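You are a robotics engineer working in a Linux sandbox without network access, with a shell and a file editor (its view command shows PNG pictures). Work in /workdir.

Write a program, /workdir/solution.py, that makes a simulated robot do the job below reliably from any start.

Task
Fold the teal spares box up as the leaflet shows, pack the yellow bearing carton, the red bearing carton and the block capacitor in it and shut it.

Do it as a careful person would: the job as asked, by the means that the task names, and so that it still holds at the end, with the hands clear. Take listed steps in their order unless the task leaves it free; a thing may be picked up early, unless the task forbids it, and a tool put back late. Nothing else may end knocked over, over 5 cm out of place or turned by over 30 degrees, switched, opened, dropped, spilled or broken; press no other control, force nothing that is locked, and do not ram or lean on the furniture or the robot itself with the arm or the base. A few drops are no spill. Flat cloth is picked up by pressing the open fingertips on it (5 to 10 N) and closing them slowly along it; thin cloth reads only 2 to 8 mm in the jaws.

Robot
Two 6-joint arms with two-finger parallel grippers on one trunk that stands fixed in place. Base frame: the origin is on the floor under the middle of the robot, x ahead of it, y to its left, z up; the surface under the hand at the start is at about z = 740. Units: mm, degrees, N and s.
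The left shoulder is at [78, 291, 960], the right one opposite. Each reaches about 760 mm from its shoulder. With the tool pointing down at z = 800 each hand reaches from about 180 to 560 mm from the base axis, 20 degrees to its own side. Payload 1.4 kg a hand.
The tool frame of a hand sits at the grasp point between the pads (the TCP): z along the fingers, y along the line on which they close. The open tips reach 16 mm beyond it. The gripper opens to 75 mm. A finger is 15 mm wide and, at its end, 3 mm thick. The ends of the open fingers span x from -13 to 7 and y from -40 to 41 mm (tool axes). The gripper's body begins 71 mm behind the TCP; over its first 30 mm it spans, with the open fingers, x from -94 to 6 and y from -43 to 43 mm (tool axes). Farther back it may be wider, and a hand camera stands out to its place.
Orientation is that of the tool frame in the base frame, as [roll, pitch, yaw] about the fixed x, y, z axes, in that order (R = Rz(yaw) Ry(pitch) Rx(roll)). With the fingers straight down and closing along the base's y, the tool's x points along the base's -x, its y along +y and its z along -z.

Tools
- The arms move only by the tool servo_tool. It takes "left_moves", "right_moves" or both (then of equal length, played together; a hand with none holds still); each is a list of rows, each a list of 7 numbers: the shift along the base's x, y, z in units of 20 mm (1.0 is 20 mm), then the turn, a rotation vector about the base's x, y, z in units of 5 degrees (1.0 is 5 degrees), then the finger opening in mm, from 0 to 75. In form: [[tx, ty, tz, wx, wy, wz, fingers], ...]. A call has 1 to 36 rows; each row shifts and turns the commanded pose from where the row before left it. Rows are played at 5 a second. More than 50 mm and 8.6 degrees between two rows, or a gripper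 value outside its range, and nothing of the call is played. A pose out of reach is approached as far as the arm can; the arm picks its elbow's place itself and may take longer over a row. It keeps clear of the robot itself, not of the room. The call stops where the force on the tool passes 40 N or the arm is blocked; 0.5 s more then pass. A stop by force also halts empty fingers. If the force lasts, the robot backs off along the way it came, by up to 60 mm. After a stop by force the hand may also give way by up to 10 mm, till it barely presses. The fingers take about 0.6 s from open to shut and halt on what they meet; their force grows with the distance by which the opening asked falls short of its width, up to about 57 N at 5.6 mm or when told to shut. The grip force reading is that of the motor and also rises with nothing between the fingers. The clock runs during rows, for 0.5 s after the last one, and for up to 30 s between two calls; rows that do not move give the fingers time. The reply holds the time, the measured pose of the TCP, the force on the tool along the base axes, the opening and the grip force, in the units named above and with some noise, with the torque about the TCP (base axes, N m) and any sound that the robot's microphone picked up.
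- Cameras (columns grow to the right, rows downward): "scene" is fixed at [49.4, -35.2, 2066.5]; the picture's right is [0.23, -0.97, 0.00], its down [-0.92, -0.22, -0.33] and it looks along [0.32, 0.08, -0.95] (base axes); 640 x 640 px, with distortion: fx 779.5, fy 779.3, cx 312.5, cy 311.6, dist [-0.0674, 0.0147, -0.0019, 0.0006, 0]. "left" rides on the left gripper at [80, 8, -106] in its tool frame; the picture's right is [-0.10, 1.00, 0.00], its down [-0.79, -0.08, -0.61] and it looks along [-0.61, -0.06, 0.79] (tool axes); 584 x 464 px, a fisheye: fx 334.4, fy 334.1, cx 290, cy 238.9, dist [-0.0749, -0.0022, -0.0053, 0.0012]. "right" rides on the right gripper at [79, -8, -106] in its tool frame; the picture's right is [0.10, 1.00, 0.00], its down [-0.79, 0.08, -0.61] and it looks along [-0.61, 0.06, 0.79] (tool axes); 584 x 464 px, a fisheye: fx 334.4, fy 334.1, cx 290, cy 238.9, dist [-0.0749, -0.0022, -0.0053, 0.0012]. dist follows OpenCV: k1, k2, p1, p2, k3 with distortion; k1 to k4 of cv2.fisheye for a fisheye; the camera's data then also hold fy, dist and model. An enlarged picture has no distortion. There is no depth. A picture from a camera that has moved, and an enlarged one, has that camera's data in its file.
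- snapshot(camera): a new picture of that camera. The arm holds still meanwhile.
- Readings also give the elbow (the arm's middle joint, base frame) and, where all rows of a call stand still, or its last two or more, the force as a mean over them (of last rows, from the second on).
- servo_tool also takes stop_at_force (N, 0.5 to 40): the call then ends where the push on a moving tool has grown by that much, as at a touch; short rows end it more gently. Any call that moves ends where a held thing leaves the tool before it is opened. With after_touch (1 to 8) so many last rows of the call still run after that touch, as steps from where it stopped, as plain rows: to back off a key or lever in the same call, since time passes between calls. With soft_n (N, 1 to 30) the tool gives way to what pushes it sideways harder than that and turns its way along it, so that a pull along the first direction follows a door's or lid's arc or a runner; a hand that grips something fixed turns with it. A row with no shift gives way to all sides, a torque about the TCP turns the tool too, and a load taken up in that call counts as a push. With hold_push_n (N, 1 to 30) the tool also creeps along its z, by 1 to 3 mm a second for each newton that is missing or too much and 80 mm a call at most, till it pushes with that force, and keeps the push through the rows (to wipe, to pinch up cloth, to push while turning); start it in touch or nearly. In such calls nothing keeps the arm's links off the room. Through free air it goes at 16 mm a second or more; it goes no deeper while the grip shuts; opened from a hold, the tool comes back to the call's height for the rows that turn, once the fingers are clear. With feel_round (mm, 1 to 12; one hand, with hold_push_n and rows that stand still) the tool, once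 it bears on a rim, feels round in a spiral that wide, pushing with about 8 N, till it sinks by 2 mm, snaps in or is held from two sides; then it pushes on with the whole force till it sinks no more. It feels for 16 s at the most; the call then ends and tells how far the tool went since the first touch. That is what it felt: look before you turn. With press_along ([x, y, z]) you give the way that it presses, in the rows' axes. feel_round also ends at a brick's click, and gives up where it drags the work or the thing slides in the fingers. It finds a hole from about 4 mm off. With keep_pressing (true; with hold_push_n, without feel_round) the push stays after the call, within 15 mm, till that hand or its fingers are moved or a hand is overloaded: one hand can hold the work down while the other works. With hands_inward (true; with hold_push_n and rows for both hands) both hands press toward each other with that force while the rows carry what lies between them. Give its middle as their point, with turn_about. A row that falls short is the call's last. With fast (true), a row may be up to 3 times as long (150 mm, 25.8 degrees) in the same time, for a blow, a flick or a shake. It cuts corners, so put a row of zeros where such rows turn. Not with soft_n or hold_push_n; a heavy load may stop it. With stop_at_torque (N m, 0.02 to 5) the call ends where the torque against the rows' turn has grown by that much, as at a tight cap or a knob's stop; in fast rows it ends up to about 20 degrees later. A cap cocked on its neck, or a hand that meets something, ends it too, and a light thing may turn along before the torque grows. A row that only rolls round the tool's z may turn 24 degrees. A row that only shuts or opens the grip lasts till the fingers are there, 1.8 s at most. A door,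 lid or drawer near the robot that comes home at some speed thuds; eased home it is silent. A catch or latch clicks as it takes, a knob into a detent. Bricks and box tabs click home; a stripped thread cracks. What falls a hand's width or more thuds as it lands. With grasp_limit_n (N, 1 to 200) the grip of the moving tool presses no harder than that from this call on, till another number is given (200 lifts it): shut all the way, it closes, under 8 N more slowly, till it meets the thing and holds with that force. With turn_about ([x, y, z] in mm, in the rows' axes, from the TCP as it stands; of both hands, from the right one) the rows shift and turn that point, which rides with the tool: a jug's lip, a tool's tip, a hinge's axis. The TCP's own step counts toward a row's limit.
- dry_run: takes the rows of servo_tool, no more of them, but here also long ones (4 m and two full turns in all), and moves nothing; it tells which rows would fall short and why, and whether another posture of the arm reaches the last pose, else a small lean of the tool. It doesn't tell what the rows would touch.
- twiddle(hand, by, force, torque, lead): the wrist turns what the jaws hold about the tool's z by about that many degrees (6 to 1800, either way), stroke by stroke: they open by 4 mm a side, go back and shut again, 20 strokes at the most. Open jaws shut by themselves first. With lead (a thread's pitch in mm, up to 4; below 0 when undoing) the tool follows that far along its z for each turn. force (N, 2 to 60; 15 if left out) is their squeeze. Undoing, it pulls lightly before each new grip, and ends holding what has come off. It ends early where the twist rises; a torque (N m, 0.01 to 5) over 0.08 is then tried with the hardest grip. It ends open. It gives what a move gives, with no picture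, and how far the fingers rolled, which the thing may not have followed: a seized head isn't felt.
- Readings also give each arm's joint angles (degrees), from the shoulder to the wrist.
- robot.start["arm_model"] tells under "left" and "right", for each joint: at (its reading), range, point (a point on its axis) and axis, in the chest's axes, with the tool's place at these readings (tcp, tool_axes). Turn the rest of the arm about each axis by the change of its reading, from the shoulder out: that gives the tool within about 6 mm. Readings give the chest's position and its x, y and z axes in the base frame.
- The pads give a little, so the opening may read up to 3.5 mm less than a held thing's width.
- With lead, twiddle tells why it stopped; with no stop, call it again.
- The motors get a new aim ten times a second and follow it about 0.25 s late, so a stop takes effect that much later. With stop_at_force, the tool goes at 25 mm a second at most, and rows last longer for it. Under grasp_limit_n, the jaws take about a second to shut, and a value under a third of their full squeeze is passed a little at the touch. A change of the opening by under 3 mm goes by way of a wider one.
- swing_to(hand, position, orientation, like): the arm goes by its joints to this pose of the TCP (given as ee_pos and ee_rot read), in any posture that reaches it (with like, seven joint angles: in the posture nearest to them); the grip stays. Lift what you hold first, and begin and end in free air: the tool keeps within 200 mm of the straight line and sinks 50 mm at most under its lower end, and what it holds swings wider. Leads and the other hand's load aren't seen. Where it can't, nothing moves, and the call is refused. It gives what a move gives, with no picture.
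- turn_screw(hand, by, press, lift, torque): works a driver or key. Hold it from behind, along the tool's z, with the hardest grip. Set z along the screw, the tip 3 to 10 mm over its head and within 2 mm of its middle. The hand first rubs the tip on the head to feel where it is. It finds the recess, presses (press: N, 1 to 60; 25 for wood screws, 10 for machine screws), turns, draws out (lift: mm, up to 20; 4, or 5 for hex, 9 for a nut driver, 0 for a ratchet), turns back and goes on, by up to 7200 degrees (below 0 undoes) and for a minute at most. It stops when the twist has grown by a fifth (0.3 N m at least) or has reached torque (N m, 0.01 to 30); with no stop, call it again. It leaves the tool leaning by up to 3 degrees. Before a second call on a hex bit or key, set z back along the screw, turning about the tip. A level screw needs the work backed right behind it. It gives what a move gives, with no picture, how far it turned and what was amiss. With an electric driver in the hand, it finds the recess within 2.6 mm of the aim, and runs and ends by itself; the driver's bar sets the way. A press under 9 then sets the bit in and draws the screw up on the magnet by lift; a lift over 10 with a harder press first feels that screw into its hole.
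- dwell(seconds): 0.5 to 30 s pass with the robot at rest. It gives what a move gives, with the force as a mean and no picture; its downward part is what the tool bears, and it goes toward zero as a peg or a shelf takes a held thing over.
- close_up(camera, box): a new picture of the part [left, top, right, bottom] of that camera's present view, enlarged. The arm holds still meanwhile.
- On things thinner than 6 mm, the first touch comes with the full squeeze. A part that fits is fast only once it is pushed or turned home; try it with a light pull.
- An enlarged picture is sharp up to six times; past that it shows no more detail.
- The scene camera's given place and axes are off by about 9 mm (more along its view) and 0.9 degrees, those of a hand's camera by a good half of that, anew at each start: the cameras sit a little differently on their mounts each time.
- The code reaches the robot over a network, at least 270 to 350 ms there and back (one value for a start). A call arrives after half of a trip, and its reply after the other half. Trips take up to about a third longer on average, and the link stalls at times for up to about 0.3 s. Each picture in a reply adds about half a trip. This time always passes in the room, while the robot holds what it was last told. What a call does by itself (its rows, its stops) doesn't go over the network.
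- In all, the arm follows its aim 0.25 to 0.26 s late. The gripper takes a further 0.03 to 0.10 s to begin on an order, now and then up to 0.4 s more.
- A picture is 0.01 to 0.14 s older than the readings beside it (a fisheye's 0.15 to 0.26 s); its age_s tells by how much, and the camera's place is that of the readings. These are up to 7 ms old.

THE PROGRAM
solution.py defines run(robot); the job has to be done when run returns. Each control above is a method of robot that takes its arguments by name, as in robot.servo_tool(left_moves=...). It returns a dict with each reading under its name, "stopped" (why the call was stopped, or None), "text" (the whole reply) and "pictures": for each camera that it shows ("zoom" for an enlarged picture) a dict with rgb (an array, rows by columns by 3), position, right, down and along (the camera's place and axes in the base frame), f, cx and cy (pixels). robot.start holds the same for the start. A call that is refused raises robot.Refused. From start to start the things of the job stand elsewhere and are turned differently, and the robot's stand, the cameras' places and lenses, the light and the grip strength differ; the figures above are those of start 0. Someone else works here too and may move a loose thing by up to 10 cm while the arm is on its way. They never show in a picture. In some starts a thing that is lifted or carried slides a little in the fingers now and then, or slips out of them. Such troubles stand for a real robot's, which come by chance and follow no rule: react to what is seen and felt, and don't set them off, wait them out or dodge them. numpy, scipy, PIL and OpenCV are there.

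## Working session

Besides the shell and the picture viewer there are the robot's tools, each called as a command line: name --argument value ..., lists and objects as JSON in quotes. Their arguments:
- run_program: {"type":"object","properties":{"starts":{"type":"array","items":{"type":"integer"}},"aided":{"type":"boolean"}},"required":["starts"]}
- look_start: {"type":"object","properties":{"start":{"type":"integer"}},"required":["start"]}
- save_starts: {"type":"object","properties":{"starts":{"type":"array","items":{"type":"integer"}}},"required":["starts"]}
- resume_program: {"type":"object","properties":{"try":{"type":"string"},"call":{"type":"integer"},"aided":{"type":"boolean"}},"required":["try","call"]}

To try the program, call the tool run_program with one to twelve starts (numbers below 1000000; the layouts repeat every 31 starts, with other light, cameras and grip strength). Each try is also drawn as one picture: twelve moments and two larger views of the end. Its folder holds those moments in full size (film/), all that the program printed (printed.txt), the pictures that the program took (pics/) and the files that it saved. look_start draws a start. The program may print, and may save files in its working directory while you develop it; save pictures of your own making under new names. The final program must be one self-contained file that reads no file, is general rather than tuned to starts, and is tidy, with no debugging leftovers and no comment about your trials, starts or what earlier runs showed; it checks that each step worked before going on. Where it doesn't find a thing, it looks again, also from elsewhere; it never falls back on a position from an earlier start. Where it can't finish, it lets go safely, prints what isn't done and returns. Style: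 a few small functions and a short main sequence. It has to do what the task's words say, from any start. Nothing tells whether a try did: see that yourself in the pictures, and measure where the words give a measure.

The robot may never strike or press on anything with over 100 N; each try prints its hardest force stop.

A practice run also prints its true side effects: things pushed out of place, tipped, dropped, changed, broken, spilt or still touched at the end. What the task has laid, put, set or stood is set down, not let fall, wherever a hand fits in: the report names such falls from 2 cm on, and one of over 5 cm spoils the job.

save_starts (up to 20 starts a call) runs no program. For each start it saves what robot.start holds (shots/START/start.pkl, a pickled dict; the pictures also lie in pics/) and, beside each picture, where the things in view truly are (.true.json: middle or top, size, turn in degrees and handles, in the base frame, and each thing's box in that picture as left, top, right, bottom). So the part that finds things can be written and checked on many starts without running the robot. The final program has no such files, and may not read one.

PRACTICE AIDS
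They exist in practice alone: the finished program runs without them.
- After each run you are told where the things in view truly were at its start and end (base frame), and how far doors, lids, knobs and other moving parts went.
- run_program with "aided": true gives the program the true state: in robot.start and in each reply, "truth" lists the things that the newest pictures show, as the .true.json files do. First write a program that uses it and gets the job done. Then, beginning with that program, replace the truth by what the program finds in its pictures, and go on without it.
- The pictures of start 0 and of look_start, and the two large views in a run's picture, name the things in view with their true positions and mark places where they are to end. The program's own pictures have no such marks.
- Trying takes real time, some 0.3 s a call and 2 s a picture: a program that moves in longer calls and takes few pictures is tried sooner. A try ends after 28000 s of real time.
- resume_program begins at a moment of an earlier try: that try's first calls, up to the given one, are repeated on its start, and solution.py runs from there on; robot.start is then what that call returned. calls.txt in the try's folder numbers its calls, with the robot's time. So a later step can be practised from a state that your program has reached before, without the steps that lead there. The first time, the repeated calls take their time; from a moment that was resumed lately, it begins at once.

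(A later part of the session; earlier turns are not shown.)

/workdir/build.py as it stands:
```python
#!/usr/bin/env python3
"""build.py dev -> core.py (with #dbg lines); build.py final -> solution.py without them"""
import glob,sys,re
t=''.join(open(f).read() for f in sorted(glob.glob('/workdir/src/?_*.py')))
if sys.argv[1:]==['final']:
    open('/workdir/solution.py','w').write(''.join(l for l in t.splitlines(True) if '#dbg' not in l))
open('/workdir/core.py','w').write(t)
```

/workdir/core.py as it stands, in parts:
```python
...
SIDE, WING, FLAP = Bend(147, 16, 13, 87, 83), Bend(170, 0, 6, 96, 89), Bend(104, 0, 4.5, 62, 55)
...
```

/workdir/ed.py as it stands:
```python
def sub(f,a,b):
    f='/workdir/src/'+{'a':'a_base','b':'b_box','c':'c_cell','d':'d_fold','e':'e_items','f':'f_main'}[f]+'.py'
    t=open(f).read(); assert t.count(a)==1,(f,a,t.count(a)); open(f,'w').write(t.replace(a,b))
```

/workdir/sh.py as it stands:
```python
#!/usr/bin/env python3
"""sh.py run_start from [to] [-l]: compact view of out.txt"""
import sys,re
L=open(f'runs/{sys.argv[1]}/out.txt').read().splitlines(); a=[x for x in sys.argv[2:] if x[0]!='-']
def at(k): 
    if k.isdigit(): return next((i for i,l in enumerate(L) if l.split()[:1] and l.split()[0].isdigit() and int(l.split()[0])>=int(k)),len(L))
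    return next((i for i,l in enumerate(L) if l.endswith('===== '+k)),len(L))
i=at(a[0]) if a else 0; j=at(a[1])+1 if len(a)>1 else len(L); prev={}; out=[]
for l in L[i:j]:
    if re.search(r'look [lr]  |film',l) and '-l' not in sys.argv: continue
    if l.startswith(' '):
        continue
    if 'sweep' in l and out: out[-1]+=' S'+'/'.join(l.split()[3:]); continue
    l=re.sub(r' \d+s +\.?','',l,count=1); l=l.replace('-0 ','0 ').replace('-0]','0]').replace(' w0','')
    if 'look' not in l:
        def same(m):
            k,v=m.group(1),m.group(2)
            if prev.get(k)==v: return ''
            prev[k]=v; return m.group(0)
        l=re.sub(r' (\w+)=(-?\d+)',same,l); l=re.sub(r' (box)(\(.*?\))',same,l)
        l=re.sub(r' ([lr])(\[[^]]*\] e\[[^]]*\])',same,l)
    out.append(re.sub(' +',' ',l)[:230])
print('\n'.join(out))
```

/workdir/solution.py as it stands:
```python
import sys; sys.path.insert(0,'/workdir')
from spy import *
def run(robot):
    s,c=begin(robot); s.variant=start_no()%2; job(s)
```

```bash
cd /workdir; python3 - <<'E'
from ed import sub
sub('f','((0, -30), 0, 0, 12, -120), SIDE','((0, -30), 0, 0, 14, -120), SIDE')
sub('f','((200, -30), 150, 0, 22, 180), WING','((200, -30), 150, 0, 24, 195), WING')
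sub('f','((200, 10), -120, 0, 22, 180), WING','((200, 10), -100, 0, 28, 180), WING')
E
./build.py; for s in $(seq 124 135); do echo -n "$s v$((s%2)): "; ./sh.py 041_start$s right_front_ear front_wall | grep -v -E "look|felt|=====" | tail -12 | sed -E 's/ r\[[^]]*\] e\[[^]]*\]//; s/ F\[[^]]*\]//g; s/box\([^)]*\)//; s/ e\[[^]]*\]//; s/ (lfe|rfe|lbe|rbe|ls|rs|bw)=[-0-9]+//g; s/^[0-9]+ //; s/l\[-?[0-9]+ -?[0-9]+ (-?[0-9]+)\]/z\1/; s/heard: //; s/ +/ /g' | tr '\n' '|' | cut -c1-260; echo; done
```

```text
124 v0: z35 w42 wt=91 fw=87 S109/126/0.9|z27 w35 wt=97 fw=89 iw=58 S144/150/0.8|z21 w30 iw=68 wt=92 |z23 w14 iw=111 fw=90 wt=69 |z22 w15 iw=101 wt=80 click, click|z22 w14 |z62 w36 wt=79 iw=100 |z58 |z55 |z55 |z81 | |

125 v1: z28 w35 fw=89 iw=58 S150/149/0.8|z24 w30 iw=62 wt=97 |z26 w14 iw=110 fw=90 wt=70 |z28 w16 iw=103 wt=77 |z22 w14 iw=100 wt=81 click, click|z22 w14 |z64 w36 iw=98 |z59 |z56 |wt=86 iw=93 fw=89 |z83 | |

126 v0: z30 w34 wt=98 fw=88 iw=53 S150/146/0.8|z29 w35 fw=89 iw=58 S150/150/0.9|z24 w30 iw=63 wt=96 |z25 w14 iw=111 fw=90 wt=69 |z25 w14 iw=103 wt=78 |z25 w14 |z64 w36 iw=101 |z59 |z56 wt=81 iw=98 click, click|z56 wt=84 iw=95 fw=89 |z81 | |

127 v1: z29 w34 wt=98 fw=89 iw=57 S150/150/0.8|z23 w30 iw=62 wt=96 |z24 w14 iw=111 fw=90 wt=69 |z27 w17 iw=101 wt=80 click, click|z22 w13 |z22 w13 |z63 w35 iw=99 |z58 |z55 |z55 wt=86 iw=93 |z82 fw=89 ||

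128 v0: z35 w35 iw=40 S144/133/0.8|z31 w34 wt=98 iw=54 S150/150/1.0|z24 w30 iw=62 fw=89 wt=97 |z26 w14 iw=111 fw=90 wt=69 |z25 w14 iw=103 wt=77 |z25 w14 wt=78 |z68 w36 iw=101 |z63 |z56 wt=81 iw=98 click, click|z55 wt=88 iw=91 |z84 fw=89 | |

129 v1: z31 w34 iw=55 S150/150/0.8|z23 w30 iw=62 |z25 w13 iw=111 fw=90 wt=69 |z26 w17 iw=101 wt=80 click, click|z20 w14 iw=99 wt=81 |z19 w14 |z64 w36 iw=98 |z59 |z55 |z55 wt=86 iw=93 |z82 fw=89 | |

130 v0: z31 w36 wt=98 iw=43 fw=89 S140/140/0.8|z29 w34 iw=50 fw=88 S150/148/0.8|z23 w30 iw=84 wt=81 |z24 w14 iw=111 fw=90 wt=69 |z23 w14 iw=104 wt=76 |z23 w14 wt=77 |z65 w36 iw=102 |z61 |z55 wt=81 iw=98 click, click|wt=83 iw=96 |z82 fw=89 ||

131 v1: z31 w35 wt=98 fw=89 iw=55 S146/148/1.0|z24 w30 iw=62 wt=97 |z26 w14 iw=111 fw=90 wt=69 |z27 w17 iw=105 wt=76 |z21 w14 iw=100 wt=80 click, click|z21 w14 |z67 w36 iw=99 |z63 |z56 |z57 |z84 | |

132 v0: z31 w38 wt=96 iw=40 fw=88 S130/138/0.8|z28 w35 wt=97 iw=53 S150/148/0.8|z23 w30 iw=62 fw=89 |z25 w14 iw=111 fw=90 wt=69 |z25 w14 iw=101 wt=80 click, click|z23 w13 |z64 w36 iw=99 |z60 |z56 |wt=87 iw=92 fw=89 |z84 | |

133 v1: z28 w34 wt=98 iw=54 S150/149/0.9|z24 w30 iw=62 fw=89 wt=97 |z26 w13 iw=111 fw=90 wt=69 |z28 w17 iw=100 wt=80 click, click|z22 w14 wt=81 |z23 w14 |z64 w36 iw=98 |z59 |z56 |z56 wt=88 iw=91 fw=89 |z84 | |

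134 v0: z31 w37 wt=97 iw=41 fw=88 S134/140/0.8|z28 w34 wt=98 iw=52 S150/150/0.8|z22 w30 iw=62 fw=89 wt=97 |z24 w13 iw=111 fw=90 wt=69 |z24 w14 iw=103 wt=77 |z23 w13 |z64 w36 wt=78 iw=102 |z59 iw=101 |z55 wt=81 iw=98 click, click|z54 wt=86 iw=93 |z82 fw=89 | |

135 v1: z29 w34 wt=98 iw=54 S150/150/0.8|z23 w30 iw=62 fw=89 wt=97 |z25 w13 iw=111 fw=90 wt=69 |z27 w16 iw=104 wt=76 |z22 w14 iw=100 wt=80 click, click|z22 w14 |z62 w36 iw=99 |z57 |z55 wt=81 iw=98 |wt=86 iw=93 fw=89 |z80 | |
```

```bash
cd /workdir && ls && wc -l src/*.py && cat build.py && cat dev_full.py
```

```text
__pycache__
build.py
core.py
dev.py
dev_full.py
ed.py
kin.py
lk.py
mont.py
ovl.py
pics
pin.py
runs
sh.py
shots
solution.py
spy.py
src
start0
sum.py
tmp
vis.py
  286 src/a_base.py
  346 src/b_box.py
  396 src/c_cell.py
  385 src/d_fold.py
  238 src/e_items.py
  134 src/f_main.py
 1785 total
#!/usr/bin/env python3
"""build.py dev -> core.py (with #dbg lines); build.py final -> solution.py without them"""
import glob,sys,re
t=''.join(open(f).read() for f in sorted(glob.glob('/workdir/src/?_*.py')))
if sys.argv[1:]==['final']:
    open('/workdir/solution.py','w').write(''.join(l for l in t.splitlines(True) if '#dbg' not in l))
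open('/workdir/core.py','w').write(t)
import sys; sys.path.insert(0,'/workdir')
from spy import *
def run(robot):
    s,c=begin(robot); s.variant=start_no()%2; job(s)
```

```bash
cd /workdir && cat src/a_base.py
```

```text
"""Fold the teal spares box, pack two cartons and a capacitor in it and shut it.

Lengths are in mm, angles in degrees, forces in N. A pose is a 4 x 4 matrix; that of a
hand has its origin between the ends of the fingers. The box frame lies on the table
under the middle of the floor panel, with x toward the lid.
"""
from collections import namedtuple
from contextlib import contextmanager, suppress
from itertools import product

import cv2
import numpy as np
from scipy.ndimage import map_coordinates
from scipy.optimize import least_squares
from scipy.spatial.transform import Rotation

TABLE = 740.0
CARD = 2.7
OPEN = 75.0
UP = np.array([0.0, 0.0, 1.0])
HANDS = ("left", "right")


class Trouble(Exception):
    """A step did not work."""


# ---------------------------------------------------------------- poses

def heading(angle):
    return np.array([np.cos(np.radians(angle)), np.sin(np.radians(angle)), 0.0])


def wrap(angle):
    return (angle + 180.0) % 360.0 - 180.0


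def shift(vector):
    pose = np.eye(4)
    pose[:3, 3] = vector
    return pose


def turn(vector, about=(0.0, 0.0, 0.0)):
    """The pose that turns by a rotation vector about a point."""
    pose = np.eye(4)
    pose[:3, :3] = cv2.Rodrigues(np.radians(np.asarray(vector, float)))[0]
    pose[:3, 3] = about - pose[:3, :3] @ about
    return pose


def turn_between(first, second):
    return Rotation.from_matrix(second[:3, :3] @ first[:3, :3].T).as_rotvec(degrees=True)


def blend(first, second, share):
    pose = turn(share * turn_between(first, second)) @ first
    pose[:3, 3] = first[:3, 3] + share * (second[:3, 3] - first[:3, 3])
    return pose


def carry(pose, points):
    return np.asarray(points, float) @ pose[:3, :3].T + pose[:3, 3]


def on_table(place):
    """The pose of a frame that lies on the table at (x, y, heading)."""
    return shift([place[0], place[1], TABLE]) @ turn(UP * place[2])


def aim(point, camera, pitch=0.0, lean=0.0, toward=0.0):
    """A hand that points down at a point, with its camera on the side of a heading.

    Its top is tipped to the camera's side by pitch, then to the heading toward by lean.
    """
    upright = turn(UP * camera) @ np.diag([1.0, -1.0, -1.0, 1.0])
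    return shift(point) @ turn(heading(toward + 90) * lean) @ turn(heading(camera + 90) * pitch) @ upright


# ---------------------------------------------------------------- arms

SHOULDERS = {"left": np.array([60.0, 300.0, 960.0]), "right": np.array([60.0, -300.0, 960.0])}
JOINT_AXES = np.eye(3)[[2, 1, 1, 1, 0, 2]]
LINKS = np.array([[20, 0, 0], [0, 0, 264], [0, 0, 252.2], [0, 0, 74], [0, 0, 0], [43.8, 0, 182.5]])
JOINT_RANGE = np.array([[-110, 110], [-85, 115], [20, 155], [-73, 100], [-85, 85], [-117, 117]])
STIFFNESS = np.radians([80e3, 80e3, 80e3, 12e3, 12e3, 12e3])  # N mm per degree
FRICTION = np.array([0.12, 0.35, 0.28, 0.34, 0.24, 0.18])  # how far a moving joint trails its command
FLEX = 0.065  # the share of a joint's give that its reading misses
TCP = shift([0, 0, -16])
# Balls (link, x, y, z, radius) that cover the forearm, the wrist, the hand and its camera.
BALLS = np.array([[3, 0, 0, -180, 34], [3, 0, 0, -110, 30], [3, 0, 0, -40, 36], [3, 10, 0, 14, 46], [4, 0, 0, -9, 32],
                  [4, -68, 0, -3, 35], [6, -44, 0, -170, 31], [6, -44, 0, -125, 31], [6, -13, 0, -57, 20], [6, 0, 0, -10, 11],
                  [6, -89, 60, -87, 8], [6, -89, -60, -87, 8], [6, -80, 0, -95, 18], [6, -10, 42, -95, 10],
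                  [6, -10, -42, -95, 10], [6, 38, 0, -135, 8], [6, 87, 0, -133, 15]])

# A way point of a hand: its pose, its opening, and the force and torque (N mm) that it exerts.
Way = namedtuple("Way", "pose width push", defaults=[np.zeros(6)])


def chain(hand, joints):
    """The poses of the shoulder and of the six links, the last being the hand; joints may be an array of postures."""
    poses = [np.broadcast_to(shift(SHOULDERS[hand]), (*joints.shape[:-1], 4, 4))]
    for axis, link, angles in zip(JOINT_AXES, LINKS, np.moveaxis(np.radians(joints), -1, 0)):
        skew = np.pad(np.cross(np.eye(3), axis), (0, 1))
        turned = np.eye(4) + np.multiply.outer(np.sin(angles), skew) + np.multiply.outer(1 - np.cos(angles), skew @ skew)
        poses.append(poses[-1] @ turned @ shift(link))
    return np.stack(poses, -3)


def solve(hand, pose, bent=0):
    """The joint angles for a pose of the hand, or an array of poses; the elbow stays bent by so much."""
    axes = pose[..., :3, :3]
    wrist = pose[..., :3, 3] - axes @ LINKS[5] - SHOULDERS[hand]
    swing = np.arctan2(wrist[..., 1], wrist[..., 0])
    outward = np.stack([np.cos(swing), np.sin(swing), 0 * swing], -1)
    fingers = axes[..., 2]
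    pitch = np.arctan2(-(fingers * outward).sum(-1), -fingers[..., 2])
    tilt = -np.arcsin((fingers * np.cross(UP, outward)).sum(-1))
    unrolled = UP * np.sin(pitch)[..., None] - outward * np.cos(pitch)[..., None]
    roll = np.arctan2(-(unrolled * axes[..., 1]).sum(-1), (unrolled * axes[..., 0]).sum(-1))
    upper, fore, link = LINKS[1:4, 2]
    out = np.hypot(wrist[..., 0], wrist[..., 1]) - LINKS[0, 0] + link * np.sin(pitch)
    high = wrist[..., 2] + link * np.cos(pitch)
    elbow = np.arccos(np.clip((out ** 2 + high ** 2 - upper ** 2 - fore ** 2) / (2 * upper * fore), -1, heading(bent)[0]))
    lift = np.arctan2(out, high) - np.arctan2(fore * np.sin(elbow), upper + fore * np.cos(elbow))
    return np.degrees(np.stack([swing, lift, elbow, np.pi + pitch - lift - elbow, tilt, roll], -1))


def joint_margins(hand, poses):
    """By how many degrees the tightest joint stays within its range at each pose."""
    joints = solve(hand, np.asarray(poses))
    return np.minimum(joints - JOINT_RANGE[:, 0], JOINT_RANGE[:, 1] - joints).min(-1)


def balls(hand, joints):
    poses = np.take(chain(hand, joints), BALLS[:, 0], -3)
    return np.einsum("...kij,kj->...ki", poses[..., :3, :3], BALLS[:, 1:4]) + poses[..., :3, 3]


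def clearance(left, right):
    """How far the arms are apart in each pair of postures."""
    apart = np.linalg.norm(balls("left", left)[..., None, :] - balls("right", right)[..., None, :, :], axis=-1)
    return (apart - BALLS[:, 4:] - BALLS[:, 4]).min((-2, -1))


def give(hand, joints, push):
    """By how much the soft joints give way when the hand pushes."""
    poses = chain(hand, joints)
    axes = np.einsum("...kij,kj->...ki", poses[..., :6, :3, :3], JOINT_AXES)
    levers = np.cross(axes, poses[..., 6:, :3, 3] - poses[..., :6, :3, 3])
    return np.einsum("...kj,...j->...k", np.concatenate([levers, axes], -1), push) / STIFFNESS


class Arm:
    """One soft arm: what it reads, what it was told and how both differ from the truth."""

    def __init__(self, name, start):
        self.name = name
        self.offsets = np.zeros(6)
        self.slack = np.zeros(6)
        self.read(start)
        self.lens = np.linalg.inv(self.read_pose) @ camera_pose(start["pictures"][name])
        self.mount = np.eye(4)
        self.restart()

    def read(self, reply):
        angles = Rotation.from_euler("xyz", reply[self.name + "_ee_rot"], degrees=True)
        tcp = shift(reply[self.name + "_ee_pos"]) @ turn(angles.as_rotvec(degrees=True))
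        self.read_pose = tcp @ np.linalg.inv(TCP)
        self.joints = solve(self.name, self.read_pose)
        self.width = np.clip(reply[self.name + "_width"], 0, OPEN)

    def restart(self):
        """After a stop the robot commands about the pose that it measured."""
        self.command = self.read_pose @ TCP
        self.wanted, self.flex = self.joints, 0.0
        self.way = Way(self.pose, self.width)
        self.adrift = True

    @property
    def pose(self):
        return chain(self.name, self.joints + self.offsets - self.flex)[6]

    def rows(self, way):
        """The rows that take the hand to a way point and make it push with its force."""
        joints = solve(self.name, way.pose, 17)
        wanted = joints - self.offsets
        self.slack = np.clip(self.slack + (wanted - self.wanted) / 0.3, -1, 1)
        deflection = give(self.name, joints, way.push)
        deep = chain(self.name, joints + deflection)[6] @ TCP
        excess = max(np.linalg.norm((deep - way.pose @ TCP)[:3, 3]) / 108, np.linalg.norm(turn_between(way.pose, deep)) / 18, 1)
        command = chain(self.name, wanted + FRICTION * self.slack + deflection / excess)[6] @ TCP
        step = np.r_[(command - self.command)[:3, 3] / 20, turn_between(self.command, command) / 5]
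        count = int(max(np.linalg.norm(step[:3]) / 2.45, np.linalg.norm(step[3:]) / 1.7)) + 1
        self.command, self.wanted, self.way, self.flex = command, wanted, way, FLEX * deflection / excess
        return [[*map(float, step / count), float(way.width)]] * count


def steps_between(first, second, step):
    """How many rows it takes between two way points, at step mm a row and with a gentle change of force."""
    return int(max(np.linalg.norm((second.pose - first.pose)[:3, 3]) / step,
                   np.linalg.norm(turn_between(first.pose, second.pose)) / 7,
                   np.linalg.norm((second.push - first.push)[:3]) / 5) - 1e-6) + 1


def between(first, second, count):
    return [Way(blend(first.pose, second.pose, share), second.width, first.push + share * (second.push - first.push))
            for share in np.arange(1, count + 1) / count]


def line(first, second, step):
    return between(first, second, steps_between(first, second, step))


# ---------------------------------------------------------------- cameras

def camera_pose(picture):
    pose = shift(picture["position"])
    axes = np.stack([picture["right"], picture["down"], picture["along"]], 1)
    pose[:3, :3] = Rotation.from_matrix(axes).as_matrix()
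    return pose


def project(picture, eye, points):
    """The pixels of points, for a camera at the pose eye."""
    x, y, z = np.moveaxis((points - eye[:3, 3]) @ eye[:3, :3], -1, 0)
    if picture.get("model") == "fisheye":
        radius = np.hypot(x, y) + 1e-9
        angle = np.minimum(np.arctan2(radius, z), 1.3)
        gain = angle * np.polyval([*picture["dist"][::-1], 1], angle ** 2) / radius
    else:
        k1, k2 = picture.get("dist", (0, 0))[:2]
        gain = np.polyval([k2, k1, 1], (x ** 2 + y ** 2) / z ** 2) / z
    return np.stack([picture["cx"] + picture["f"] * gain * x,
                     picture["cy"] + picture.get("fy", picture["f"]) * gain * y], -1)


def sample(image, pixels):
    return map_coordinates(image, [pixels[..., 1], pixels[..., 0]], order=1, cval=0.0)


def tealness(rgb):
    """Well above 0 on the card, below 0 on the table and on cut edges, near 0 on the grey robot."""
    rgb = rgb.astype("f4")
    return (rgb[..., 1] + rgb[..., 2] - 2 * rgb[..., 0]) / (rgb.sum(-1) + 30)


FINGER_ENDS = np.array([[5.3, -38.9, -0.3], [5.3, 38.9, -0.3]])


def find_finger_end(picture, near):
    """The pixel of the tip of a grey finger that is seen against the card, or None."""
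    size, scale = 180, picture["f"] / 668
    to_picture = np.array([[scale, 0, near[0] - scale * size / 2], [0, scale, near[1] - scale * size / 2]])
    patch = cv2.warpAffine(cv2.GaussianBlur(picture["rgb"].astype("f4"), (0, 0), 0.7), to_picture, (size, size),
                           flags=cv2.INTER_CUBIC | cv2.WARP_INVERSE_MAP, borderMode=cv2.BORDER_REPLICATE)
    grey = (np.ptp(patch, axis=-1) < 0.2 * (patch.max(-1) + 15)).astype("u1")
    labels = cv2.connectedComponents(cv2.morphologyEx(grey, cv2.MORPH_OPEN, np.ones((3, 3), "u1")))[1]
    if not labels[-1].any():
        return None
    finger = labels == np.bincount(labels[-1][labels[-1] > 0]).argmax()
    row = np.argmax(finger.any(1))
    column = int(np.nonzero(finger[row])[0].mean())
    if not (14 <= row <= size - 25 and 14 < column < size - 14) or finger[row + 12].sum() > 30:
        return None
    behind = np.median(patch[row - 12:row - 7, column - 6:column + 7], (0, 1))
    own = np.median(patch[row + 8:row + 14][finger[row + 8:row + 14]], 0)
    hue = behind - behind.mean()
    share = (patch[row - 8:row + 12, column - 12:column + 13] - own) @ hue / (hue @ (behind - own))
    tip = cv2.resize(share, None, fx=4, fy=4, interpolation=cv2.INTER_CUBIC) < 0.5
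    top = np.argmax(tip.sum(1) >= 24)
    if tip[top].sum() < 24:
        return None
    return to_picture @ [column - 12.375 + np.nonzero(tip[top:top + 24])[1].mean() / 4, row - 8.5 + top / 4, 1]


def fit_mount(picture, lens, ends):
    """How a hand's camera is off its given place, from the pixels at which it sees the ends of the open fingers."""
    def mount(error):
        return shift(error[:3]) @ turn(error[3:], lens[:3, 3])

    def misfit(error):
        pixels = project(picture, mount(error) @ lens, FINGER_ENDS) - ends
        return np.r_[pixels.ravel() * 1000 / picture["f"], error[:3] / 5, error[3:] / 0.4]

    return mount(least_squares(misfit, np.zeros(6)).x)
```

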